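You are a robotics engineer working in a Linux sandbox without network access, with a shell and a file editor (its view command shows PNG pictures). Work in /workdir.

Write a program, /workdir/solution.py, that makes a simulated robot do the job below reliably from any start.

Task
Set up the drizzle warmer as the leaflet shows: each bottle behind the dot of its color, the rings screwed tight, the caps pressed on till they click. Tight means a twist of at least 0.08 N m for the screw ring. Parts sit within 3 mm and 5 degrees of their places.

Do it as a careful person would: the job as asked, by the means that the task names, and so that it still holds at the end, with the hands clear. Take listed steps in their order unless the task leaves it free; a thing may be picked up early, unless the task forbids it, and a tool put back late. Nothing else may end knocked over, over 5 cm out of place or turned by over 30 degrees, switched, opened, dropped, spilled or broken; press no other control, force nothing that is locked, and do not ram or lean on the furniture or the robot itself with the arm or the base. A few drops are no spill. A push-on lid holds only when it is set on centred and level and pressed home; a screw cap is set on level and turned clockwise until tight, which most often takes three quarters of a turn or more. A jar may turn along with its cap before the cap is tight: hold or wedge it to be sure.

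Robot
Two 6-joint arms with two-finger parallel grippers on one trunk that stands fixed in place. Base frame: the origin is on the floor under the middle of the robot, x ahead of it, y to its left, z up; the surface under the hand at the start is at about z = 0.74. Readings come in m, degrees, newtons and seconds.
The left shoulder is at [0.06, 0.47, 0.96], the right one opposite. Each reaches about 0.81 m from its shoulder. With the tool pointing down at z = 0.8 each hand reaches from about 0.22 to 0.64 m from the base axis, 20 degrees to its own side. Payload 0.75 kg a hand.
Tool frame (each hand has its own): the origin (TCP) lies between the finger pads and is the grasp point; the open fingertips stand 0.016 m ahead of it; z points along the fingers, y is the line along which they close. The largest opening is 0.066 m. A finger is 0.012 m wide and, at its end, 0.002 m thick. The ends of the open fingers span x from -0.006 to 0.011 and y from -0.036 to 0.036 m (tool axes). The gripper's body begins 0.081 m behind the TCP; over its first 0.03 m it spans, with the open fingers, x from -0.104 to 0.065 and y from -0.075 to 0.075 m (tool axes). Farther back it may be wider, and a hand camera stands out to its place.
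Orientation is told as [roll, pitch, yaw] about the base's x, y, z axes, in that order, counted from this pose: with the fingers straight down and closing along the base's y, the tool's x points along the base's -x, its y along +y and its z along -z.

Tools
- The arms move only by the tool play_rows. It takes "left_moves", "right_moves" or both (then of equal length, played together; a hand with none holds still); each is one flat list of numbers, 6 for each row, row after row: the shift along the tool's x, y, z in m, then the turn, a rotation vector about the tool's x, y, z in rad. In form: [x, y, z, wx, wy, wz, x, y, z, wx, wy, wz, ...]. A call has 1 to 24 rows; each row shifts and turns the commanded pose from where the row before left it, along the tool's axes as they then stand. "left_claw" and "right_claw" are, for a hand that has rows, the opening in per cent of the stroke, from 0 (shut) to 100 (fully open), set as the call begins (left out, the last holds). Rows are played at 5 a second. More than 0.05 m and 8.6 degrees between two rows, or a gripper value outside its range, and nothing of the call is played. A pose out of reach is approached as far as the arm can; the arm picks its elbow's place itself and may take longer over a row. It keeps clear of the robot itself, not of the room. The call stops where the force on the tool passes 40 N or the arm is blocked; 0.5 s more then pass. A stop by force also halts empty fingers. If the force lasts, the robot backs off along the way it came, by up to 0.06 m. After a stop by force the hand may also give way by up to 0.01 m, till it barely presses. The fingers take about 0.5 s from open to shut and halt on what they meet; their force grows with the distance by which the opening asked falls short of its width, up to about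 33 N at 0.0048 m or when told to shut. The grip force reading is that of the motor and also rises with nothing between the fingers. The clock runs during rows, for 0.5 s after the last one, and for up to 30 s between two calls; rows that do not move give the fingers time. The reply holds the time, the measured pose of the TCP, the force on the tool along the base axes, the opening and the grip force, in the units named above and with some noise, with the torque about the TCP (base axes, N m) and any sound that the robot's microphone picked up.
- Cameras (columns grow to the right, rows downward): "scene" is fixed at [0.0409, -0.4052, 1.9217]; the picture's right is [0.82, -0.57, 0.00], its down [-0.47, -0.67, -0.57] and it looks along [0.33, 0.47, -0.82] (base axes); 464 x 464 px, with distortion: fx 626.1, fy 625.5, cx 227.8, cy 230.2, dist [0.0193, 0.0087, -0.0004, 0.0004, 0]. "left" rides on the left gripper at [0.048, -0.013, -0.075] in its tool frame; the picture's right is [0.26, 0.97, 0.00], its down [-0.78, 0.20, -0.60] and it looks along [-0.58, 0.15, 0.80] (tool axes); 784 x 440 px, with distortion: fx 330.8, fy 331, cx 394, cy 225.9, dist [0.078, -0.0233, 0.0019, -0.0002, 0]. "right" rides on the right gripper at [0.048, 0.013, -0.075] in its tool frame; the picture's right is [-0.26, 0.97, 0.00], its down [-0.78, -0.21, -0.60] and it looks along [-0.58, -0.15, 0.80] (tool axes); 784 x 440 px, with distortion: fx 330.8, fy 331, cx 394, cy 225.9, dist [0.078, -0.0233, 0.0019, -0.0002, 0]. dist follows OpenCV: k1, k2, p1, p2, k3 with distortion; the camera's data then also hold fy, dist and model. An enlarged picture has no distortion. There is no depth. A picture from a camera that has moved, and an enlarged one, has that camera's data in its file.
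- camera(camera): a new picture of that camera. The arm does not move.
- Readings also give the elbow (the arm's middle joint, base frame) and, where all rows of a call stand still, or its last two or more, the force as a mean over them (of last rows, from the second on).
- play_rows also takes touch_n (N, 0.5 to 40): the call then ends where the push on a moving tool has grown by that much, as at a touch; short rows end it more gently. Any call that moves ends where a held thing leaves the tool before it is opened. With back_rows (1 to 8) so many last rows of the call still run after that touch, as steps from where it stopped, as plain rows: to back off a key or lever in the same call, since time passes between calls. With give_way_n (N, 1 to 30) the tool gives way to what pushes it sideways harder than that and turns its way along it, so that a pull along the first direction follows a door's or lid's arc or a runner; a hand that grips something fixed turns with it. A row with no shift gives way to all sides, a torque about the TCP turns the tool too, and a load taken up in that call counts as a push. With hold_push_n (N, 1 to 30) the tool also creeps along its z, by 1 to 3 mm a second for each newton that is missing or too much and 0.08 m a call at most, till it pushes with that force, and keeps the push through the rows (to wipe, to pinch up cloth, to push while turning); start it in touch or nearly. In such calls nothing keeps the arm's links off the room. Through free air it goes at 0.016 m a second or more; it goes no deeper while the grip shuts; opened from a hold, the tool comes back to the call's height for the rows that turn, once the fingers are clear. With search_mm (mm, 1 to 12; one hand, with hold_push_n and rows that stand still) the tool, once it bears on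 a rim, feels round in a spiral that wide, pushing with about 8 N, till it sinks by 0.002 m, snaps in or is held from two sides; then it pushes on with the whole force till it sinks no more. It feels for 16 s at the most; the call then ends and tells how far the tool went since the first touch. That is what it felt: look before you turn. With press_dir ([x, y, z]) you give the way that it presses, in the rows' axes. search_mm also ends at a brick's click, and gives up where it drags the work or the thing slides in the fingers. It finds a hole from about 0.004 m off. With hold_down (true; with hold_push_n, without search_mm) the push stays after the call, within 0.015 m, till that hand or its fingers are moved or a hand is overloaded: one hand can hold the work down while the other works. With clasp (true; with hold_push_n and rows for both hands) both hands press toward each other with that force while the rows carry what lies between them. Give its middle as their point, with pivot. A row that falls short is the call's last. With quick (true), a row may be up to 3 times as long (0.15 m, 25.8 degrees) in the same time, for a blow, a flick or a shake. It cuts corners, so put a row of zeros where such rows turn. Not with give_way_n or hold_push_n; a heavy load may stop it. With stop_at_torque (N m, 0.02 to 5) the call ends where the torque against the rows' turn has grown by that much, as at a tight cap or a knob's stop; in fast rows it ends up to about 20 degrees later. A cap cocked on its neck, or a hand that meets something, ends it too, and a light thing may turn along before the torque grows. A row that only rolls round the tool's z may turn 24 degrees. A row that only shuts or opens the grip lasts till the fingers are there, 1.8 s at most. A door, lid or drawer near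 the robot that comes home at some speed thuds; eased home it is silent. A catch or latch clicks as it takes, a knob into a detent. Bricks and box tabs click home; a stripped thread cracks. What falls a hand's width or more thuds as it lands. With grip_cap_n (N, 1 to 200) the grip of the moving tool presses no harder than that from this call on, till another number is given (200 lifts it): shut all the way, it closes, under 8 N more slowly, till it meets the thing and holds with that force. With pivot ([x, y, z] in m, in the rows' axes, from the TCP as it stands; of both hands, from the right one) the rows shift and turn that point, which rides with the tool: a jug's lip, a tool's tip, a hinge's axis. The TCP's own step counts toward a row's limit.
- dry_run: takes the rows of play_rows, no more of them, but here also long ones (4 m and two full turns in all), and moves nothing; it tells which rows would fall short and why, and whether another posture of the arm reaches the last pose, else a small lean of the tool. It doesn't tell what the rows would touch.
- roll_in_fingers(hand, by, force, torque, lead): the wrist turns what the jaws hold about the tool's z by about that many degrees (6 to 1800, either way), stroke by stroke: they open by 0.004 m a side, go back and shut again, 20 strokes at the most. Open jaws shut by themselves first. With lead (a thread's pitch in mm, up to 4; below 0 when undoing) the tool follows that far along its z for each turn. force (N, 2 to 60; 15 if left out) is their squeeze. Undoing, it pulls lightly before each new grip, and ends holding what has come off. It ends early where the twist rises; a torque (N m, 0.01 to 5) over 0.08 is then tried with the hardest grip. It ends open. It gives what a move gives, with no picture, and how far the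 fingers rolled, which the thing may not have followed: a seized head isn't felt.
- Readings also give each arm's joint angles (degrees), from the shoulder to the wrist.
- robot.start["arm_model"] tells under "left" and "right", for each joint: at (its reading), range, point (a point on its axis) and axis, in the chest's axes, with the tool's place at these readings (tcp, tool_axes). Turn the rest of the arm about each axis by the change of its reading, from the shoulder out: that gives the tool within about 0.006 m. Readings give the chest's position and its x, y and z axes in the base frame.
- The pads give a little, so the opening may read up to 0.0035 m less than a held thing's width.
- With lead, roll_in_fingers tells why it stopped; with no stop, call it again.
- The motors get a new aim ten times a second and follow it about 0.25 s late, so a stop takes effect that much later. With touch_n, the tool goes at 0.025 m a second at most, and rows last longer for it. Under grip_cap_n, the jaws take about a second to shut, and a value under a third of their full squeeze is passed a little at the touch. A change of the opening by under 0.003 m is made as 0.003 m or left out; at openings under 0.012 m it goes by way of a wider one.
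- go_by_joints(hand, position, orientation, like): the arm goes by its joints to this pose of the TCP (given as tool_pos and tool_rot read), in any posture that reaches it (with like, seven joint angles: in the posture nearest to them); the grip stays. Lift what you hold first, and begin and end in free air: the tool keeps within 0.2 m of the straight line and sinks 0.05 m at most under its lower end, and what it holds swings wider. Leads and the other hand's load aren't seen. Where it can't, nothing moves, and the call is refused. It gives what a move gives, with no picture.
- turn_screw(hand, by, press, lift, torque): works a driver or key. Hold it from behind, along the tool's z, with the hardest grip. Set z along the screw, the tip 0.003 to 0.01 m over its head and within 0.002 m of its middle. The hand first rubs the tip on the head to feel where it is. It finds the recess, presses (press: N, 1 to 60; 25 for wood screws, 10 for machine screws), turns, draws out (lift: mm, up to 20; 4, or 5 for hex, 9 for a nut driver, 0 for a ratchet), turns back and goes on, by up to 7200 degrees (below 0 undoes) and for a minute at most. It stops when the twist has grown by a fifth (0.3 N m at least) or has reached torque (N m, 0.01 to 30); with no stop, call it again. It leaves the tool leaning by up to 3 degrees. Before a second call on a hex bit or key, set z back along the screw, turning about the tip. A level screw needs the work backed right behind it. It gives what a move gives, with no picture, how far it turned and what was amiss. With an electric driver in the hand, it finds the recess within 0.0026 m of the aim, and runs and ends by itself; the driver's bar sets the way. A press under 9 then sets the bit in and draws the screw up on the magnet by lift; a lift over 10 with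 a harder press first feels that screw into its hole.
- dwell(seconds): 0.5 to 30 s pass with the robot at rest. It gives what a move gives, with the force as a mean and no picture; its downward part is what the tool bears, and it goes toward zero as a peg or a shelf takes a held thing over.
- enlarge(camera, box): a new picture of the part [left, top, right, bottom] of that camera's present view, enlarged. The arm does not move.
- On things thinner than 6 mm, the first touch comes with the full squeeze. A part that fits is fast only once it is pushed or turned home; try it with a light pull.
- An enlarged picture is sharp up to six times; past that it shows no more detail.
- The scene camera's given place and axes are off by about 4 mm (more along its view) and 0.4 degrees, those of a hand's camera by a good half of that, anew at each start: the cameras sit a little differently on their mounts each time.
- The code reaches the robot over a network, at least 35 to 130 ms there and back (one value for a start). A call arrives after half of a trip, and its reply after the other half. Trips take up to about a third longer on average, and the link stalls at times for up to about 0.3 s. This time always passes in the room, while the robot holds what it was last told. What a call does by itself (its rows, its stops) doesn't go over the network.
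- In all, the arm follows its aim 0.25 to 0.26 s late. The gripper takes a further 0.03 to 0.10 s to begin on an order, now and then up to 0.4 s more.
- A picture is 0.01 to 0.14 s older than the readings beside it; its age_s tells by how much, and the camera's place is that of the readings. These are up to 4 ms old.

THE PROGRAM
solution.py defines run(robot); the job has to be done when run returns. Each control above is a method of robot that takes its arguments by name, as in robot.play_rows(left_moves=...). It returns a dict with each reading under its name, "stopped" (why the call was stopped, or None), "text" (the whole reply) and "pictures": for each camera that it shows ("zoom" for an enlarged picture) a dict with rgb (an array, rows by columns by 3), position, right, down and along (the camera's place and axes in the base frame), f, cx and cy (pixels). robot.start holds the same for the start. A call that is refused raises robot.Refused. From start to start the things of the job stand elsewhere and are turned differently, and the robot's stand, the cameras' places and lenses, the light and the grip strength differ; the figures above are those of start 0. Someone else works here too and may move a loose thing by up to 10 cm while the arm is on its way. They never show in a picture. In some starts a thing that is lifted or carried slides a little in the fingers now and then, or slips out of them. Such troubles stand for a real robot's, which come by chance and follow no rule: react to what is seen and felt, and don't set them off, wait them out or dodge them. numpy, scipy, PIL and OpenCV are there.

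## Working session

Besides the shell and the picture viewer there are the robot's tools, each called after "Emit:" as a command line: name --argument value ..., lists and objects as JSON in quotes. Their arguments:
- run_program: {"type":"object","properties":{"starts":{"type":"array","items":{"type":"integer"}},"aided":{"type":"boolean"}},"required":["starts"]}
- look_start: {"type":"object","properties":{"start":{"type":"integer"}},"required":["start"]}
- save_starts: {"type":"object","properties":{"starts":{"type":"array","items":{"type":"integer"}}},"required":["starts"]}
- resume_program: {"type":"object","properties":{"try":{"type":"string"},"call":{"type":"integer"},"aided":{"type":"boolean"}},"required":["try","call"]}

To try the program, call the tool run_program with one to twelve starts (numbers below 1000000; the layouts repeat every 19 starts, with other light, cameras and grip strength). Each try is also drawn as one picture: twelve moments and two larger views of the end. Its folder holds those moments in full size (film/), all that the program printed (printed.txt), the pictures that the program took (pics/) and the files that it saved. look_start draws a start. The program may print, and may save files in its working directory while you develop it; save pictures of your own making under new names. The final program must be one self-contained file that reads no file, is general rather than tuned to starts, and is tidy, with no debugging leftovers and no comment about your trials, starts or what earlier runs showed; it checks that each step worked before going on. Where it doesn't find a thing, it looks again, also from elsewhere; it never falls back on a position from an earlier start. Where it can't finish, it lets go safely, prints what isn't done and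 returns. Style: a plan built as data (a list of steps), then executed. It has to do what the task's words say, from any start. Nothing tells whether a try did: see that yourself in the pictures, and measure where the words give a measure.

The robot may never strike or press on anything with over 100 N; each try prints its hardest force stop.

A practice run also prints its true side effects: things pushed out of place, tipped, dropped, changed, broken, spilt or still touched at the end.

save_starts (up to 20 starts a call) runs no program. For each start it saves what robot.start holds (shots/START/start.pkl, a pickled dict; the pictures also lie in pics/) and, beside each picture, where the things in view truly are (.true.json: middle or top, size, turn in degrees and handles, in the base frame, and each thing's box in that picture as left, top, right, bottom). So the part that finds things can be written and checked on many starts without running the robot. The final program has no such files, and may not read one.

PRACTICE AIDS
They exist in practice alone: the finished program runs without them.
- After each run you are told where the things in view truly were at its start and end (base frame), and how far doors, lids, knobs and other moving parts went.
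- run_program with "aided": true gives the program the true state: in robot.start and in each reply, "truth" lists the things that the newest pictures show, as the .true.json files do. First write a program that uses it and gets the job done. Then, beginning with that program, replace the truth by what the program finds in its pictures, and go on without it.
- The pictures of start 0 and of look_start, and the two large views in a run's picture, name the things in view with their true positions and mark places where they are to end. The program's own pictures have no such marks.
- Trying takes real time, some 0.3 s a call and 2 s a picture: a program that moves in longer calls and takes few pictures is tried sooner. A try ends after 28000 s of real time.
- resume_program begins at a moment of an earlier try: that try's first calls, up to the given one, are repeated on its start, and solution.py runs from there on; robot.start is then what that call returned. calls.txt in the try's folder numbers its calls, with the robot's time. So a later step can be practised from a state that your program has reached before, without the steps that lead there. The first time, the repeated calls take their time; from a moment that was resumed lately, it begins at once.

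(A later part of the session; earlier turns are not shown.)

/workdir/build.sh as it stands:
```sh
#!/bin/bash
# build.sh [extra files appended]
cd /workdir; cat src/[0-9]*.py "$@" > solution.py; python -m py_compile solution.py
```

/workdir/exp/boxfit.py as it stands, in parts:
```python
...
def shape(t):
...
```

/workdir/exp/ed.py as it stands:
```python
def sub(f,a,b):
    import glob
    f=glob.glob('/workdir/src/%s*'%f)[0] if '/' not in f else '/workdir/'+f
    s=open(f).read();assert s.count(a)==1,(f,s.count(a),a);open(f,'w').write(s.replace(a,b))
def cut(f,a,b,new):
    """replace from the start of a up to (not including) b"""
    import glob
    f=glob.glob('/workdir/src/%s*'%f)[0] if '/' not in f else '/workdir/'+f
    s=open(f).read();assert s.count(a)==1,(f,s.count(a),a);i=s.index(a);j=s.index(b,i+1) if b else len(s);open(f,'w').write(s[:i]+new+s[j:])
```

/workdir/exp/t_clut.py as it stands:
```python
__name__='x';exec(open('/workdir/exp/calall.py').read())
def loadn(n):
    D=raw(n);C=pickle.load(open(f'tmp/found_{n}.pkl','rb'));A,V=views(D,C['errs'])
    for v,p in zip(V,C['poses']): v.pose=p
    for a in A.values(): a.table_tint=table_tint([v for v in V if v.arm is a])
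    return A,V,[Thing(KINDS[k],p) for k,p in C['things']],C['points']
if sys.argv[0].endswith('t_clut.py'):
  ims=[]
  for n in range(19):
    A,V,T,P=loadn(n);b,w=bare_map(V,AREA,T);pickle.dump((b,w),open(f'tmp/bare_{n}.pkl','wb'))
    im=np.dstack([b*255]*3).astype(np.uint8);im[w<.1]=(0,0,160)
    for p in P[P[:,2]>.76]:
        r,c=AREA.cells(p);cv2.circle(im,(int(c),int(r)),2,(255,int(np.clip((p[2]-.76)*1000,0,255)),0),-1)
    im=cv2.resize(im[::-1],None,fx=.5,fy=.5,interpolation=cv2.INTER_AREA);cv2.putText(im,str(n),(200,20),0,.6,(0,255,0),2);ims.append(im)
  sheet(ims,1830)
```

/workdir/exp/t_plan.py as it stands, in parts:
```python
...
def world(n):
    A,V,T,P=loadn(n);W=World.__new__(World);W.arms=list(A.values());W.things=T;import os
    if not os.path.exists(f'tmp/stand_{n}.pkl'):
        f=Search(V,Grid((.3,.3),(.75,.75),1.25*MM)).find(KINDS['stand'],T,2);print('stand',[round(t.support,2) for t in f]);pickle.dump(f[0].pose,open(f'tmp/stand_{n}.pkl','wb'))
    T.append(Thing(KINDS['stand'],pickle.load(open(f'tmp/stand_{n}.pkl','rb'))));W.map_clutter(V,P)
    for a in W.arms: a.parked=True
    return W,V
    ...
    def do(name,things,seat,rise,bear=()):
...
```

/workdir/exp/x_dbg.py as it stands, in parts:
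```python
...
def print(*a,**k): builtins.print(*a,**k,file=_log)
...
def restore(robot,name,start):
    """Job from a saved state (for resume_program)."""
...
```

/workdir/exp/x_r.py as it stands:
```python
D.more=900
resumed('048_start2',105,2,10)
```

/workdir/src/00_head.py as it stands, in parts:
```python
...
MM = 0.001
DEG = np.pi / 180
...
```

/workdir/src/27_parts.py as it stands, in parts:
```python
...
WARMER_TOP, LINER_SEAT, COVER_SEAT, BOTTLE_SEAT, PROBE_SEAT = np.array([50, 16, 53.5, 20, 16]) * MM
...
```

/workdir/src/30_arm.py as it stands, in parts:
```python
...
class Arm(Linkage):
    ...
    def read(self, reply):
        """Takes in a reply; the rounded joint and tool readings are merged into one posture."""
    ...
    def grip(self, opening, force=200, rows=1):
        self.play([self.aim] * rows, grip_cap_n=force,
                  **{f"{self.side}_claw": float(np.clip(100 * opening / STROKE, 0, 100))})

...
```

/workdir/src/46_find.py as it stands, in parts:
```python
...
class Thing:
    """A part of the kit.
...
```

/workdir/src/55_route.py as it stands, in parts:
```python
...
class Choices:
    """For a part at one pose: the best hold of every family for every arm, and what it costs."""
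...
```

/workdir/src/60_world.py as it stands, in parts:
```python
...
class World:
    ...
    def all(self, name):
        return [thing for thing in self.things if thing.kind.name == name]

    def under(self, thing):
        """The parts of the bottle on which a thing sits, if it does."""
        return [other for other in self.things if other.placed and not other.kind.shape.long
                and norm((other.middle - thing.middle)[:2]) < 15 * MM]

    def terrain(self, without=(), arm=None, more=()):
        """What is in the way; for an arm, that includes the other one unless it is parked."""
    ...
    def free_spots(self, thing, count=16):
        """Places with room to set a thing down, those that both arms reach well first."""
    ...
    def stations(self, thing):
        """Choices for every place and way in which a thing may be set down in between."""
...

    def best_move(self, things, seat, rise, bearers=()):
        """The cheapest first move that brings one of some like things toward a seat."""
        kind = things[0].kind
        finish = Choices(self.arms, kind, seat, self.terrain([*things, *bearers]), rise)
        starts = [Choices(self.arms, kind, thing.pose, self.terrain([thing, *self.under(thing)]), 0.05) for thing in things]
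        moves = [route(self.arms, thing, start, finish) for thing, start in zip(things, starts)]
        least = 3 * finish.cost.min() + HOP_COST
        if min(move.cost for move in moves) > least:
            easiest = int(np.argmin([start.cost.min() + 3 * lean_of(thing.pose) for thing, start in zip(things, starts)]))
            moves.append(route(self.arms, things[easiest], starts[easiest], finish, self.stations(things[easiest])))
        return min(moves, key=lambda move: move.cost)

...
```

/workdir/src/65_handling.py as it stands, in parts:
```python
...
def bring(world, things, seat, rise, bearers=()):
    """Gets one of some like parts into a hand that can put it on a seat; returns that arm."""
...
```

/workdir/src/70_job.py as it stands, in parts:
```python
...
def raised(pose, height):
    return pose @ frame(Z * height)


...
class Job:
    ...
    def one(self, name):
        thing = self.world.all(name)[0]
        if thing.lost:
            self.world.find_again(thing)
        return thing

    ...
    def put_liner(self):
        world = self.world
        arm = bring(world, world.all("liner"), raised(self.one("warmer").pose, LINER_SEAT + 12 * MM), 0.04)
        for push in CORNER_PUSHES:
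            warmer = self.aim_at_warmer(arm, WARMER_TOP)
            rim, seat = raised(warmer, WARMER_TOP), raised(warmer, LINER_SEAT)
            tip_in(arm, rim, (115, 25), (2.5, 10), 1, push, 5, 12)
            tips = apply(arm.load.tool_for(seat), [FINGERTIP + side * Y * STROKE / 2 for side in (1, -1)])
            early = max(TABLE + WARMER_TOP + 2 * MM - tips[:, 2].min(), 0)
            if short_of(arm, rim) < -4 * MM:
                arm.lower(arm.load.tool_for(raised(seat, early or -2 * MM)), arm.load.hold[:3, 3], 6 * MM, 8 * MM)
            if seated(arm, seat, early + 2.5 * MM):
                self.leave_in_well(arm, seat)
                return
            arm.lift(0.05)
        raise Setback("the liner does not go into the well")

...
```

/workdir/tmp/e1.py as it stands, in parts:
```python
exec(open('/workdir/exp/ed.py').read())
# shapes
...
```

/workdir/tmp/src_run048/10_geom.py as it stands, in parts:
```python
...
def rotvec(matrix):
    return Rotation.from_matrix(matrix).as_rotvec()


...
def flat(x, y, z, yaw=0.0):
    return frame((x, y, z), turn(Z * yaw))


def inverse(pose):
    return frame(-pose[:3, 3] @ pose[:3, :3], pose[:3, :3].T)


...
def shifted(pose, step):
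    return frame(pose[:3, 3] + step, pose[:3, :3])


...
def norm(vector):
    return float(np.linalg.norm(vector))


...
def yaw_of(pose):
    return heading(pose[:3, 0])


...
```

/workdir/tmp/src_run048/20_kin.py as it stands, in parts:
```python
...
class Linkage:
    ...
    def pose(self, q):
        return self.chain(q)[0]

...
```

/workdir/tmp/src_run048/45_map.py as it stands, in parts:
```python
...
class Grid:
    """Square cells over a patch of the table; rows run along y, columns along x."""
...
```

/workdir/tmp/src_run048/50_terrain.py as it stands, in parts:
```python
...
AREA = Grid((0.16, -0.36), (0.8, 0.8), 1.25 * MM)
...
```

View /workdir/tmp/m1.png

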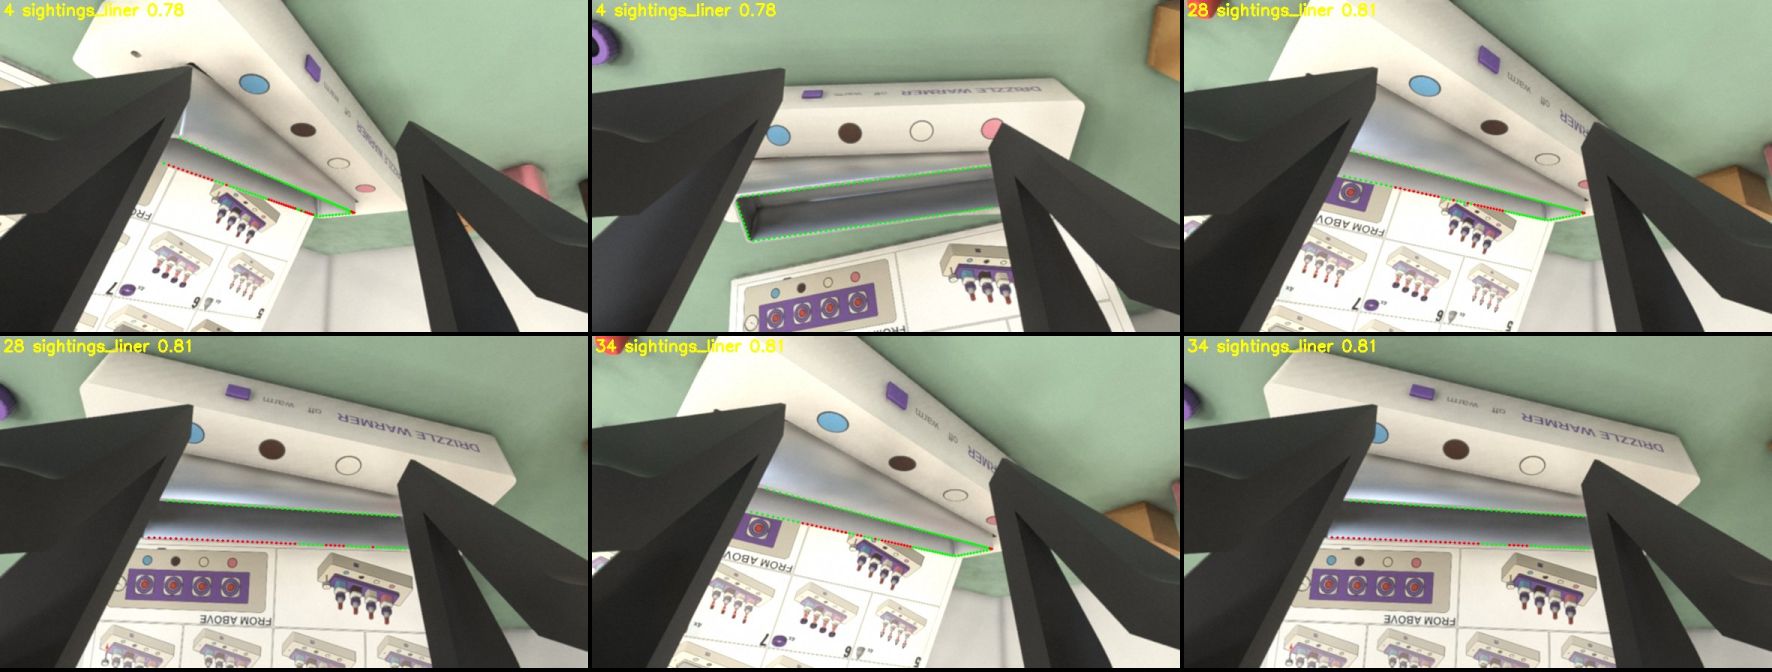

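```bash
cd /workdir && cat exp/t_stray.py; cat exp/pl.sh; cat exp/refit.py | head -40
```

```text
exec(open('/workdir/exp/dev.py').read())
import time,types
def stray_case(folder,pkl,state,name='liner'):
    d=pickle.load(open('/workdir/runs/%s/%s'%(folder,pkl),'rb'));S=pickle.load(open('/workdir/runs/%s/%s'%(folder,state),'rb'))
    views=[]
    for v in d['views']:
        w=load(v);w.arm=types.SimpleNamespace(table_tint=v['tint']);views.append(w)
    things=[]
    for t in S['things']:
        x=Thing(KINDS[t['kind']],t['pose']);x.__dict__.update(dict(t,kind=KINDS[t['kind']]));things.append(x)
    thing=[t for t in things if t.kind.name==name][0]
    return views,thing,[t for t in things if t is not thing],d['truth']
def show(views,thing,known,truth):
    print([(t['centre'],t['yaw'],t['tilt']) for t in truth if thing.kind.name in t['name']]);t=time.time();shape=thing.kind.shape;fits=[]
    poses=slanted_poses(shape,views,thing.middle);print('%.1f s'%(time.time()-t))
    for pose in poses:
        s=Thing(thing.kind,pose);f=Fit(shape,pose,views,anyhow(s,1.5),solids_round(s,known));fits.append(f)
        print('%.2f'%f.support,apply(f.pose,Z*shape.height/2)/MM,Rotation.from_matrix(f.pose[:3,:3]).as_euler('ZYX',degrees=True),'moved',difference(f.pose,pose)[:3]/MM)
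    print('%.1f s'%(time.time()-t));return max(fits,key=lambda f:f.support)
if __name__=='__main__':
    sheet(draw(show(*stray_case(*sys.argv[1:4])),False),1600)
export OMP_NUM_THREADS=1 OPENBLAS_NUM_THREADS=1; python exp/t_plan.py $@ | sed -E 's/ [bnrc]:L\+[0-9]+=[0-3]\.[0-9]//g; s/ [nrc]:R\+[0-9]+=[4-8]\.[0-9]>L\+[0-9]+=[0-3]\.[0-9]//g; s/ wall.*lin:/ lin:/'
exec(open('/workdir/exp/dev.py').read())
def case(run,n):
    d=pickle.load(open(glob.glob('/workdir/runs/%s*/f%03d.pkl'%(run,n))[0],'rb'));d['views']=[load(v) for v in d['views']];d['others']=[(globals()[k],p) for k,p in d['others']];return d
def refit(d,shape=None,**k): return Fit(shape or globals()[d['name'].upper()],k.get('pose',d['pose']),d['views'],k.get('freedom',d['freedom']),d['others'],k.get('coarse',True))
```

```bash
cd /workdir && cat > exp/t_state.py <<'EOF'
"""offline job from a saved state"""
import sys,os,types,pickle
os.chdir('/workdir/tmp')
src=''.join(open(f).read() for f in sorted(__import__('glob').glob('/workdir/src/[0-9]*.py')))
exec(src);exec(open('/workdir/exp/x_dbg.py').read());print=builtins.print
def offline(folder,call):
    robot=types.SimpleNamespace(start={},n=0)
    return restore(robot,'/workdir/runs/%s/state_%d.pkl'%(folder,call),int(folder.split('start')[1]))
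EOF
cat > /tmp/a.py <<'EOF'
exec(open('/workdir/exp/t_state.py').read())
job=offline('051_start2',144);w=job.world;L=w.all('liner')[0];L.lost=False
W=w.all('warmer')[0];print('warmer',W.pose[:3,3]/MM,yaw_of(W.pose)/DEG);print('liner in warmer',(inverse(W.pose)@L.pose)[:3,3]/MM,rotvec((inverse(W.pose)@L.pose)[:3,:3])/DEG)
k=L.kind;T=w.terrain([L])
start=Choices(w.arms,k,L.pose,T,.05)
seat=raised(W.pose,LINER_SEAT+12*MM);fin=Choices(w.arms,k,seat,T,.04)
st=w.stations(L);print(len(st),'stations')
for f in range(len(k.families)):
    h=k.holds[k.families[f,0]]
    if np.isfinite(start.cost[:,f]).any(): print(f,h.grip.height/MM,h.grip.aside/MM,'pitch %.0f'%(h.pitch/DEG),start.cost[:,f],fin.cost[:,f],np.min([s.cost[:,k.shut[f]] for s in st],0) if st else None)
print([ (s.pose[:3,3]/MM,s.cost.min(1)) for s in st[::6]])
EOF
python /tmp/a.py
```

```text
warmer [ 618.1  172.5  740.0] -102.69375508675716
liner in warmer [  5.5   7.5  33.1] [-13.4   1.7 179.0]
6 stations
26 27.0 0.0 pitch -30 [ 7.4  inf] [ inf  inf] [ inf  inf]
27 27.0 0.0 pitch -22 [ 6.9  inf] [ inf  inf] [ inf  inf]
28 27.0 0.0 pitch -15 [ 6.6  inf] [ inf  inf] [ inf  inf]
29 27.0 0.0 pitch -7 [ 6.5  inf] [ inf  inf] [ inf  inf]
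30 27.0 0.0 pitch 0 [ 6.9  inf] [ inf  inf] [ inf  inf]
39 27.0 0.0 pitch 0 [ 6.9  inf] [ inf  inf] [ inf  inf]
40 27.0 0.0 pitch 7 [ 6.5  inf] [ inf  inf] [ inf  inf]
41 27.0 0.0 pitch 15 [ 6.6  inf] [ inf  inf] [ inf  inf]
42 27.0 0.0 pitch 22 [ 6.9  inf] [ inf  inf] [ inf  inf]
43 27.0 0.0 pitch 30 [ 7.5  inf] [ inf  inf] [ inf  inf]
46 34.0 -23.6 pitch -15 [ 4.6  inf] [ inf  inf] [ inf  inf]
47 34.0 -23.6 pitch -7 [ 5.0  inf] [ 8.6  inf] [ inf  inf]
48 34.0 -23.6 pitch 0 [ 4.8  inf] [ 8.0  inf] [ inf  inf]
49 34.0 -23.6 pitch 7 [ 3.7  inf] [ 7.8  inf] [ inf  inf]
50 34.0 -23.6 pitch 15 [ 3.4  inf] [ 8.1  inf] [ inf  inf]
51 34.0 -23.6 pitch 22 [ 3.8  inf] [ 8.5  inf] [ inf  inf]
52 34.0 -23.6 pitch 30 [ 4.4  inf] [ 9.0  inf] [ inf  inf]
53 34.0 -23.6 pitch -30 [ 4.0  inf] [ 3.5  inf] [ inf  inf]
54 34.0 -23.6 pitch -22 [ 2.0  inf] [ 3.2  inf] [ inf  inf]
55 34.0 -23.6 pitch -15 [ 1.7  inf] [ 3.0  inf] [ inf  inf]
56 34.0 -23.6 pitch -7 [ 1.5  inf] [ 3.0  inf] [ inf  inf]
57 34.0 -23.6 pitch 0 [ 1.5  inf] [ 3.1  inf] [ inf  inf]
58 34.0 -23.6 pitch 7 [ 1.6  inf] [ 3.4  inf] [ inf  inf]
59 34.0 -23.6 pitch 15 [ 2.0  inf] [ 4.0  inf] [ inf  inf]
60 34.0 -23.6 pitch 22 [ 3.2  inf] [ 5.3  inf] [ inf  inf]
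81 34.0 -23.6 pitch -22 [ 2.9  inf] [ 3.5  inf] [ inf  inf]
82 34.0 -23.6 pitch -15 [ 1.3  inf] [ 1.5  inf] [ inf  inf]
83 34.0 -23.6 pitch -7 [ 0.7  inf] [ 0.9  inf] [ inf  inf]
84 34.0 -23.6 pitch 0 [ 0.7  inf] [ 0.7  inf] [ inf  inf]
85 34.0 -23.6 pitch 7 [ 0.9  inf] [ 0.7  inf] [ inf  inf]
86 34.0 -23.6 pitch 15 [ 1.2  inf] [ 0.9  inf] [ inf  inf]
87 34.0 -23.6 pitch 22 [ 1.7  inf] [ 1.2  inf] [ inf  inf]
88 34.0 -23.6 pitch 30 [ 2.3  inf] [ 1.7  inf] [ inf  inf]
89 34.0 -23.6 pitch -30 [ 1.5  inf] [ 3.8  inf] [ inf  inf]
90 34.0 -23.6 pitch -22 [ 1.1  inf] [ 3.1  inf] [ inf  inf]
91 34.0 -23.6 pitch -15 [ 0.9  inf] [ 2.7  inf] [ inf  inf]
92 34.0 -23.6 pitch -7 [ 0.8  inf] [ 2.5  inf] [ inf  inf]
93 34.0 -23.6 pitch 0 [ 1.0  inf] [ 2.5  inf] [ inf  inf]
94 34.0 -23.6 pitch 7 [ 1.4  inf] [ 2.8  inf] [ inf  inf]
95 34.0 -23.6 pitch 15 [ 1.8  inf] [ 3.2  inf] [ inf  inf]
96 34.0 -23.6 pitch 22 [ 2.3  inf] [ 3.5  inf] [ inf  inf]
97 34.0 -23.6 pitch 30 [ 2.9  inf] [ 3.9  inf] [ inf  inf]
98 34.0 -23.6 pitch -30 [ 2.1  inf] [ 6.6  inf] [ inf  inf]
99 34.0 -23.6 pitch -22 [ 1.9  inf] [ 6.2  inf] [ inf  inf]
100 34.0 -23.6 pitch -15 [ 1.9  inf] [ 6.1  inf] [ inf  inf]
101 34.0 -23.6 pitch -7 [ 2.7  inf] [ 6.3  inf] [ inf  inf]
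104 34.0 -23.6 pitch 15 [ 7.4  inf] [ inf  inf] [ inf  inf]
109 34.0 23.6 pitch -15 [ 4.4  inf] [ inf  inf] [ inf  inf]
112 34.0 23.6 pitch 7 [ 5.3  inf] [ inf  inf] [ inf  inf]
113 34.0 23.6 pitch 15 [ 4.8  inf] [ inf  inf] [ inf  inf]
114 34.0 23.6 pitch 22 [ 4.8  inf] [ inf  inf] [ inf  inf]
115 34.0 23.6 pitch 30 [ 5.0  inf] [ inf  inf] [ inf  inf]
116 34.0 23.6 pitch -30 [ 2.6  inf] [ 3.2  inf] [ inf  inf]
117 34.0 23.6 pitch -22 [ 1.7  inf] [ 3.1  inf] [ inf  inf]
118 34.0 23.6 pitch -15 [ 1.5  inf] [ 3.1  inf] [ inf  inf]
119 34.0 23.6 pitch -7 [ 1.4  inf] [ 3.1  inf] [ inf  inf]
120 34.0 23.6 pitch 0 [ 1.3  inf] [ 3.0  inf] [ inf  inf]
121 34.0 23.6 pitch 7 [ 1.4  inf] [ 3.2  inf] [ inf  inf]
122 34.0 23.6 pitch 15 [ 1.5  inf] [ 3.5  inf] [ inf  inf]
123 34.0 23.6 pitch 22 [ 1.8  inf] [ 3.9  inf] [ inf  inf]
124 34.0 23.6 pitch 30 [ 2.2  inf] [ 4.5  inf] [ inf  inf]
125 34.0 23.6 pitch -30 [ 2.0  inf] [ 1.4  inf] [ inf  inf]
126 34.0 23.6 pitch -22 [ 1.5  inf] [ 1.1  inf] [ inf  inf]
127 34.0 23.6 pitch -15 [ 1.1  inf] [ 0.9  inf] [ inf  inf]
128 34.0 23.6 pitch -7 [ 0.9  inf] [ 0.9  inf] [ inf  inf]
129 34.0 23.6 pitch 0 [ 0.9  inf] [ 1.0  inf] [ inf  inf]
130 34.0 23.6 pitch 7 [ 1.0  inf] [ 1.2  inf] [ inf  inf]
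131 34.0 23.6 pitch 15 [ 1.4  inf] [ 1.8  inf] [ inf  inf]
132 34.0 23.6 pitch 22 [ 2.7  inf] [ 3.3  inf] [ inf  inf]
153 34.0 23.6 pitch -22 [ 3.1  inf] [ 5.3  inf] [ inf  inf]
154 34.0 23.6 pitch -15 [ 1.6  inf] [ 3.5  inf] [ inf  inf]
155 34.0 23.6 pitch -7 [ 1.2  inf] [ 2.9  inf] [ inf  inf]
156 34.0 23.6 pitch 0 [ 1.3  inf] [ 2.7  inf] [ inf  inf]
157 34.0 23.6 pitch 7 [ 1.5  inf] [ 2.8  inf] [ inf  inf]
158 34.0 23.6 pitch 15 [ 1.9  inf] [ 3.0  inf] [ inf  inf]
159 34.0 23.6 pitch 22 [ 2.4  inf] [ 3.4  inf] [ inf  inf]
160 34.0 23.6 pitch 30 [ 3.1  inf] [ 3.9  inf] [ inf  inf]
161 34.0 23.6 pitch -30 [ 3.1  inf] [ 8.3  inf] [ inf  inf]
162 34.0 23.6 pitch -22 [ 2.4  inf] [ 6.7  inf] [ inf  inf]
163 34.0 23.6 pitch -15 [ 2.1  inf] [ 6.3  inf] [ inf  inf]
164 34.0 23.6 pitch -7 [ 2.7  inf] [ 6.3  inf] [ inf  inf]
165 34.0 23.6 pitch 0 [ 4.1  inf] [ 6.9  inf] [ inf  inf]
166 34.0 23.6 pitch 7 [ 5.1  inf] [ 7.9  inf] [ inf  inf]
167 34.0 23.6 pitch 15 [ 5.2  inf] [ inf  inf] [ inf  inf]
[(array([ 790.0, -213.8,  740.0]), array([ inf,  inf]))]
```

```bash
cd /workdir && cat src/45_map.py | sed -n 1,50p; grep -n "free_spots" src/*.py exp/*.py; cat exp/t_plan.py
```

```text
# ---------------------------------------------------------------------------------------------
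# Maps of the table, pieced together from many views
# ---------------------------------------------------------------------------------------------

TINT_AXES = unit(np.array([[-1, 2, -1], [1, 0, -1.0]]))


class Grid:
    """Square cells over a patch of the table; rows run along y, columns along x."""

    def __init__(self, low, high, cell):
        self.low, self.cell = np.array(low[:2], float), cell
        self.size = np.ceil((np.array(high[:2]) - self.low) / (8 * cell)).astype(int) * 8
        self.shape = tuple(self.size[::-1])
        self.floor = self.points(TABLE)

    def points(self, height, stride=1):
        x, y = (low + (np.arange(0, n, stride) + (stride - 1) / 2) * self.cell for low, n in zip(self.low, self.size))
        return np.stack(np.broadcast_arrays(x, y[:, None], height), -1)

    def cells(self, points):
        """Row and column of points, clipped to the grid."""
        index = np.clip(np.rint((points[..., :2] - self.low) / self.cell).astype(int), 0, self.size - 1)
        return index[..., 1], index[..., 0]

    def under(self, thing, margin):
        """Mask of the cells that a thing covers."""
        reach = thing.kind.shape.radius + thing.kind.shape.height / 2 + margin
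        (top, bottom), (left, right) = self.cells(thing.middle + np.array([[-reach], [reach]]))
        mask, window = np.zeros(self.shape, bool), np.s_[top:bottom + 1, left:right + 1]
        mask[window] = thing.covers(self.floor[window], margin)
        return mask

    def grown(self, mask, margin):
        """A mask grown by a margin, or shrunk by a negative one."""
        if margin < 0:
            return ~self.grown(~mask, -margin)
        return cv2.distanceTransform((~mask).astype(np.uint8), cv2.DIST_L2, 5) * self.cell <= margin

    def warp(self, view, image, height):
        """An image of the view laid on a level plane, and how well the view sees each cell."""
        coarse = self.points(height, 4)
        away = view.eye - coarse
        span = np.linalg.norm(away, axis=-1)
        weight = np.clip(3 * away[..., 2] / span - 1.5, 0, 1) * np.minimum(view.focal[0] / span / 1000, 2) ** 2
        spots, weight = (cv2.resize(a.astype(np.float32), tuple(self.size))
                         for a in (view.project(coarse), weight * view.shows(coarse, 6)))
        clear = cv2.remap((~view.fingers).astype(np.uint8), spots, None, cv2.INTER_NEAREST)
        return cv2.remap(image, spots, None, cv2.INTER_LINEAR), weight * cv2.erode(clear, np.ones((5, 5)))

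src/60_world.py:294:    def free_spots(self, thing, count=16):
src/60_world.py:318:                for spot in self.free_spots(thing) for rest in rests]
exec(open('/workdir/exp/t_clut.py').read())
def world(n):
    A,V,T,P=loadn(n);W=World.__new__(World);W.arms=list(A.values());W.things=T;import os
    if not os.path.exists(f'tmp/stand_{n}.pkl'):
        f=Search(V,Grid((.3,.3),(.75,.75),1.25*MM)).find(KINDS['stand'],T,2);print('stand',[round(t.support,2) for t in f]);pickle.dump(f[0].pose,open(f'tmp/stand_{n}.pkl','wb'))
    T.append(Thing(KINDS['stand'],pickle.load(open(f'tmp/stand_{n}.pkl','rb'))));W.map_clutter(V,P)
    for a in W.arms: a.parked=True
    return W,V
import os
LEVEL=dict(nozzle=.102,ring=.0988,cap=.1267)
def show(m,t0):
    tl=lambda T:np.arccos(-T[2,2])/DEG
    return '%s%+.0f%s%s=%.1f'%(m.arm.side[0].upper(),m.hold.pitch/DEG,'/%d'%(m.hold.grip.width/MM) if m.hold.grip.cost else '' ,'*' if m.hold.grip.cost else '',m.cost)
if sys.argv[0].endswith('t_plan.py'):
  for n in map(int,sys.argv[1:]):
    W,V=world(n);W.match_colours(V);Wp=W.all('warmer')[0].pose;t0=time.time()
    print(n,'wall %.3f'%W.wall,end=' ')
    def do(name,things,seat,rise,bear=()):
        out=[]
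        for hop in range(5):
            m=W.best_move(things,seat,rise,bear);out.append(show(m,t0))
            if not np.isfinite(m.cost): m.thing.pose=seat;break
            m.thing.pose=m.target
            if m.station is None: break
            if m.target[2,2]>.9: m.thing.pose=flat(*m.target[:2,3],TABLE,yaw_of(m.target))
            things=[m.thing]
        m.thing.placed=True;print(name+':'+'>'.join(out),end=' ');return m.thing
    def clear(later):
      for t in W.things:
        if t.kind.name in('nozzle','ring','cap','thermometer'):
            m=W.clearing_move(t,later)
            if m: print('CLEAR',t.kind.name[:3],show(m,0),end=' ');t.pose=m.station if np.isfinite(m.cost) else t.pose
    clear([Thing(KINDS['cover'],Wp@flat(0,0,.0535))])
    do('lin',W.all('liner'),Wp@flat(0,0,.028),.04)
    d=norm(((Wp@PROBE_MOUTH)[:3,3]-W.arms[0].shoulder)[:2]);print('d%.3f'%d,end=' ')
    if d>.69: Wp=Wp@flat(0,-.042,0,float(os.environ.get('TW',0))*DEG);W.relocate(W.all('warmer')[0],Wp)
    do('cov',W.all('cover'),Wp@flat(0,0,.0535),.03,W.all('liner'))
    B=[Wp@flat(x*MM,0,.02) for x in SLOT_X]
    later=[Thing(KINDS[k],b@flat(0,0,z)) for b in B for k,z in(('bottle',0),('ring',.093),('cap',.1267))]
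    clear(later)
    st=[[do('b',[b for b in W.all('bottle') if b.slot==k],B[k],.06)] for k in range(4)]
    for name,z in LEVEL.items():
        pass
        for k in range(4): st[k].append(do(name[0],[t for t in W.all(name) if not t.placed],B[k]@flat(0,0,z),.045,st[k]))
    do('th',W.all('thermometer'),Wp@flat(.135,0,.016),.045);print('t%.0f'%(time.time()-t0),flush=True)
```

```bash
cd /workdir && python - <<'EOF'
exec(open('exp/ed.py').read())
cut('60','    def free_spots(self, thing, count=16):','    def best_move(','''    def free_spots(self, thing, terrain, count):
        """Places to which a thing at the origin may be shifted with room round it; those within easy reach first."""
        outline = Grid((-0.15, -0.15), (0.15, 0.15), AREA.cell).under(thing, 18 * MM).astype(np.float32)
        free = (self.table & (terrain.layers[..., 0] == 0)).astype(np.float32)
        room = cv2.filter2D(free, -1, outline, borderType=cv2.BORDER_CONSTANT) > outline.sum() - 0.5
        spots = AREA.floor[room][::7]
        middle = np.c_[np.full(len(spots), 0.34), np.clip(spots[:, 1], -0.02, 0.06)]
        chosen = []
        spots = spots[np.argsort(np.linalg.norm((spots[:, :2] - middle) * [1, 0.6], axis=1))]
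        while len(spots) and len(chosen) < count:
            chosen.append(spots[0])
            spots = spots[np.linalg.norm(spots - spots[0], axis=1) > 0.06]
        return chosen

    def stations(self, thing):
        """Choices for every place and way in which a thing may be set down in between."""
        kind, terrain = thing.kind, self.terrain([thing])
        standing = [rest for rest in kind.rests if rest[2, 2] > 0.9]
        lying = [rest for rest in kind.rests if abs(rest[2, 2]) < 0.9 and thing.pose[2, 2] < 0.9]
        yaws = np.arange(0, 2 * np.pi, 15 * DEG)
        rests = [flat(0, 0, 0, yaw) @ rest for some, turns in ((standing, yaws[:12 if kind.shape.long else 1]), (lying, yaws[::2]))
                 for rest in some for yaw in turns]
        return [Choices(self.arms, kind, shifted(rest, spot), terrain, 0.04) for rest in rests
                for spot in self.free_spots(Thing(kind, rest), terrain, 5 if kind.shape.long else 16)]

''')
EOF
cat > /tmp/a.py <<'EOF'
exec(open('/workdir/exp/t_state.py').read())
job=offline('051_start2',144);w=job.world;L=w.all('liner')[0];L.lost=False
W=w.all('warmer')[0];t=time.time()
st=w.stations(L);print(len(st),'stations',time.time()-t)
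for s in st: print(s.pose[:2,3]/MM,'%.0f'%(yaw_of(s.pose)/DEG),s.cost.min(1),s.cost[:,:44].min(1))
seat=raised(W.pose,LINER_SEAT+12*MM)
m=w.best_move([L],seat,.04);print(m.cost,m.arm.side,m.station[:3,3],m.hold.grip.aside,m.hold.pitch/DEG,time.time()-t)
EOF
python /tmp/a.py
```

```text
26 stations 0.5258378982543945
[ 605.0  501.3] 0 [ 0.1  inf] [ 0.7  inf]
[ 597.5  561.2] 0 [ 0.1  inf] [ 0.2  inf]
[ 665.0  502.5] 0 [ 0.4  inf] [ 0.4  inf]
[ 658.8  562.5] 0 [ 0.4  inf] [ 0.6  inf]
[ 600.0  515.0] 15 [ 0.0  inf] [ 0.1  inf]
[ 660.0  530.0] 15 [ 0.4  inf] [ 0.4  inf]
[ 686.2  460.0] 60 [ 0.6  inf] [ 1.0  inf]
[ 470.0  196.3] 75 [ 0.2  inf] [ 0.2  inf]
[ 505.0  245.0] 75 [ 0.3  inf] [ 0.3  inf]
[ 665.0  458.8] 75 [ 0.5  inf] [ 0.7  inf]
[ 720.0  483.8] 75 [ 1.2  inf] [ 4.0  inf]
[ 443.7  200.0] 90 [ 0.1  inf] [ 0.1  inf]
[ 476.3  251.2] 90 [ 0.2  inf] [ 0.2  inf]
[ 650.0  473.8] 90 [ 0.5  inf] [ 0.8  inf]
[ 737.5 -218.7] 90 [ inf  3.0] [ inf  inf]
[ 451.3  208.8] 105 [ 0.1  inf] [ 0.1  inf]
[ 708.8 -213.8] 105 [ inf  1.7] [ inf  inf]
[ 650.0  466.3] 105 [ 0.8  inf] [ 1.7  inf]
[ 691.2 -225.0] 120 [ inf  3.3] [ inf  inf]
[ 640.0  483.8] 120 [ 0.5  inf] [ 1.0  inf]
[ 655.0 -202.5] 135 [ inf  1.6] [ inf  3.3]
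[ 626.2  497.5] 135 [ 0.4  inf] [ 0.4  inf]
[ 601.2  510.0] 150 [ 0.1  inf] [ 0.1  inf]
[ 656.2  480.0] 150 [ 0.4  inf] [ 0.5  inf]
[ 592.5  506.2] 165 [ 0.1  inf] [ 0.1  inf]
[ 652.5  495.0] 165 [ 0.3  inf] [ 0.3  inf]Traceback (most recent call last):
  File "/tmp/a.py", line 7, in <module>
    m=w.best_move([L],seat,.04);print(m.cost,m.arm.side,m.station[:3,3],m.hold.grip.aside,m.hold.pitch/DEG,time.time()-t)
                                                        ~~~~~~~~~^^^^^^
TypeError: 'NoneType' object is not subscriptable
```

```bash
cd /workdir && cat > /tmp/a.py <<'EOF'
exec(open('/workdir/exp/t_state.py').read())
job=offline('051_start2',144);w=job.world;L=w.all('liner')[0];L.lost=False
W=w.all('warmer')[0];k=L.kind
T=w.terrain([L])
for up in (12,16,20):
  seat=raised(W.pose,LINER_SEAT+up*MM);fin=Choices(w.arms,k,seat,T,.04)
  print(up,fin.cost[0,:44])
print(L.at_rest, W.middle,[ (t.kind.name,t.lost) for t in w.things if t.lost])
EOF
python /tmp/a.py; bash exp/pl.sh 2 15
```

```text
12 [ inf  inf  inf  inf  inf  inf  inf  inf  inf  inf  inf  inf  inf  inf  inf  inf  inf  inf  inf  inf  inf  inf  inf  inf  inf  inf  inf  inf  inf  inf  inf  inf  inf  inf  inf  inf  inf  inf  inf  inf  inf  inf  inf
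  inf]
16 [ inf  inf  inf  inf  inf  inf  inf  inf  inf  inf  inf  inf  inf  inf  inf  inf  inf  inf  inf  inf  inf  inf  inf  inf  inf  inf  7.6  7.2  7.0  6.9  7.3  8.8  inf  inf  inf  inf  inf  inf  inf  7.3  6.8  6.9  7.2
  7.7]
20 [ inf  inf  inf  inf  inf  inf  inf  inf  inf  inf  inf  inf  inf  inf  inf  inf  inf  inf  inf  inf  inf  inf  inf  inf  inf  inf  3.3  3.0  2.8  2.8  3.3  4.7  inf  inf  inf  inf  inf  inf  inf  3.3  2.7  2.7  3.0
  3.5]
False [ 0.6  0.2  0.8] []
2 lin:L-45=inf d0.680 cov:L+15/18*=4.7 b:L+30=4.5 n:R+38=12.6>L+30=3.9 r:R+22=10.1>L+30=4.4 c:R+38=11.7>L+22=2.9 c:R-38=13.2>L+30=4.2 th:L-82=11.0>R+45=6.6 t14
15 lin:L+30=7.2 d0.723 cov:L+15=3.0 b:L+30=4.5 n:R+30=10.9>L+30=4.0 r:L+22=4.0 r:R+22=9.7>L+30=4.1 c:R+38=10.0>L+22=2.0 c:R-68=15.7>L-38=9.2 th:L+105=18.7>L+52=11.6 t16
```

```bash
cd /workdir && grep -n "Grip(28, 50" tmp/src_run048/27_parts.py; python - <<'EOF'
exec(open('exp/ed.py').read())
sub('70','''        arm = bring(world, world.all("liner"), raised(self.one("warmer").pose, LINER_SEAT + 12 * MM), 0.04)
''','''        above_seat = raised(self.one("warmer").pose, LINER_SEAT + 12 * MM)
        arm = bring(world, world.all("liner"), above_seat, 0.04, world.all("warmer"))
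''')
sub('exp/t_plan.py',"do('lin',W.all('liner'),Wp@flat(0,0,.028),.04)","do('lin',W.all('liner'),Wp@flat(0,0,.028),.04,W.all('warmer'))")
EOF
(bash exp/pl.sh 0 1 2 3 4 5 6 7 8 9 > /tmp/p1.txt &  bash exp/pl.sh 10 11 12 13 14 15 16 17 18 > /tmp/p2.txt; wait); cat /tmp/p1.txt /tmp/p2.txt
```

```text
119:         [Grip(28, 50, 45, ALONG), Grip(37, 50, 45, ALONG, cost=2), Grip(35, 52, 30, ALONG, (-14, 14), cost=5),
0 lin:L+0=0.4 d0.587 cov:L+0=0.9 CLEAR noz L-7=6.4 r:L+22=5.6 c:R+52=10.2>L+7=0.3 th:L+52=6.5 t13
1 lin:L+0=0.6 d0.653 cov:L+0/18*=2.5 r:L+22=4.7 c:R-45=11.9>L+22=1.9 th:L-90=9.4>R+38=4.3 t17
2 lin:L+7/52*=6.7 d0.680 cov:L+15/18*=4.7 b:L+30=4.5 n:R+38=12.6>L+30=3.9 r:R+22=10.1>L+30=4.4 c:R+38=11.7>L+22=2.9 c:R-38=13.2>L+30=4.2 th:L-82=11.0>R+45=6.6 t13
3 lin:L+0=0.3 d0.640 cov:L+0/18*=2.9 n:R-7=4.5>L+0=0.2 c:R-90=13.5>L-38=9.2 th:L+98=8.9>R+38=4.1 t17
4 lin:L+0=0.2 d0.608 cov:L+0/18*=2.3 r:R+52=12.9>L+7=0.3 c:L-45=10.8>L+7=0.5 th:L-82=10.8>L+45=6.1 t14
5 lin:L+0=0.3 d0.556 cov:L+0/18*=2.4 n:R-7=5.1>L+0=0.0 c:R-38=9.2>L+0=0.1 th:L+38=4.4 t16
6 lin:L+0=1.0 d0.600 cov:L+0=1.3 CLEAR noz L-15=7.8 c:R-0/19*=18.4>L-38=9.1 th:L+82=9.2>L+38=4.8 t16
7 lin:L+0=0.4 d0.614 cov:L+0=1.3 n:L+30=4.9 r:R+38=9.5>L+7=0.7 c:R+98=12.9>L-38=8.7 c:R+105=13.9>L-38=8.8 th:L+38=7.3 t18
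8 lin:L+0=0.4 d0.533 cov:L-7/18*=2.5 c:L-7=0.5 c:R+82=14.2>L-38=8.7 th:L+75=8.5>L+38=4.3 t15
9 lin:L+0=0.2 d0.608 cov:L+0/18*=2.3 c:R+98=13.4>L-38=8.8 th:L+98=11.9>R+38=4.0 t20
10 lin:L+0=0.3 d0.596 cov:L+0/18*=2.3 r:L-22=3.8 th:L+38=4.7 t15
11 lin:L+0=0.4 d0.638 cov:L+0=1.4 b:L-15=2.2 n:L+22=5.4 n:R+45=11.3>L+15=1.0 c:R-0/19*=19.2>L-38=9.1 th:L-75=10.5>L+45=5.9 t17
12 lin:L+0=0.3 d0.634 cov:L+0/18*=2.4 r:L-22=3.8 c:R-90=13.5>L-38=9.1 th:L+98=9.1>R+38=4.4 t20
13 lin:L+7=4.0 d0.661 cov:L-7=2.9 r:L-30=6.6 r:R+30=9.5>L+22=2.2 c:R+30=9.2>L+22=2.3 th:L+105=12.5>L+45=6.0 t17
14 lin:L+0=1.4 d0.602 cov:L+0/18*=2.3 CLEAR noz L+15/8*=8.6 r:L-7=1.4 th:L+38=5.3 t14
15 lin:L+30=5.7 d0.723 cov:L+15=3.0 b:L+30=4.5 n:R+30=10.9>L+30=4.0 r:L+22=4.0 r:R+22=9.7>L+30=4.1 c:R+38=10.0>L+22=2.0 c:R-68=15.7>L-38=9.2 th:L+105=18.7>L+52=11.6 t16
16 lin:L+0=0.4 d0.544 cov:L+0/18*=2.2 CLEAR noz L+0=5.8 c:L+30=4.5 c:R+98=12.9>L-38=8.7>L+0=0.0 th:L+75=8.4>L+38=4.3 t16
17 lin:L+0=0.3 d0.585 cov:L-7/18*=2.4 r:L-7=2.0 r:L+30=4.7 c:R-90=13.1>R+52=8.8>L+0=0.0 c:R+52=9.6>L+7=0.2 th:L+38=5.9 t16
18 lin:L+0=0.4 d0.609 cov:L+0=0.9 r:L+30=4.7 r:R+45=10.7>L+7=0.5 th:L-90=9.4>L+38=4.9 t15
```

```bash
cd /workdir && ./build.sh exp/x_dbg.py exp/x_r.py
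```

```text
(no output)
```

Emit:
resume_program --try "048_start2" --call 105 --aided true

```text
start 2: the program ran to its end; ended at 608 s after 423 calls; force stops 0; side effects: none; picture: runs/052_start2/film.png
truly, at the start (base frame, m): drizzle warmer middle [0.611, 0.173, 0.765], turned -103.0 degrees; warmer liner middle [0.474, 0.207, 0.763], turned -93.0 degrees; warmer cover middle [0.361, 0.216, 0.746], turned -84.0 degrees; pink candy bottle middle [0.512, 0.404, 0.795], turned -82.0 degrees; piping nozzle middle [0.544, -0.175, 0.756], turned 97.0 degrees; white candy bottle middle [0.416, 0.409, 0.795], turned -77.0 degrees; piping nozzle middle [0.329, -0.038, 0.756], turned 142.0 degrees; chocolate bottle middle [0.457, 0.471, 0.795], turned -85.0 degrees; piping nozzle middle [0.443, 0.052, 0.756], turned -176.0 degrees; blue candy bottle middle [0.338, 0.392, 0.795], turned -88.0 degrees; piping nozzle middle [0.652, -0.077, 0.756], turned -81.0 degrees; candy thermometer middle [0.43, 0.535, 0.749], turned -72.0 degrees; screw ring middle [0.357, 0.022, 0.747], turned -79.0 degrees; tip cap middle [0.486, -0.209, 0.749], turned -74.0 degrees; screw ring middle [0.414, -0.035, 0.747], turned -79.0 degrees; tip cap middle [0.448, -0.17, 0.749], turned -90.0 degrees
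truly, at the end (base frame, m): drizzle warmer middle [0.569, 0.185, 0.765], turned -92.0 degrees; warmer liner middle [0.583, 0.185, 0.779], turned -92.0 degrees; warmer cover middle [0.583, 0.184, 0.8], turned -92.0 degrees; pink candy bottle middle [0.586, 0.269, 0.815], turned -92.0 degrees; piping nozzle middle [0.544, -0.175, 0.756], turned 97.0 degrees; white candy bottle middle [0.584, 0.213, 0.815], turned -92.0 degrees; piping nozzle middle [0.329, -0.038, 0.756], turned 142.0 degrees; chocolate bottle middle [0.581, 0.157, 0.815], turned -92.0 degrees; piping nozzle middle [0.443, 0.052, 0.756], turned -176.0 degrees; blue candy bottle middle [0.581, 0.099, 0.815], turned 178.0 degrees; piping nozzle middle [0.652, -0.077, 0.756], turned -81.0 degrees; candy thermometer middle [0.43, 0.535, 0.749], turned -72.0 degrees; screw ring middle [0.357, 0.022, 0.747], turned -79.0 degrees; tip cap middle [0.486, -0.209, 0.749], turned -74.0 degrees; screw ring middle [0.414, -0.035, 0.747], turned -79.0 degrees; tip cap middle [0.448, -0.17, 0.749], turned -90.0 degrees
```

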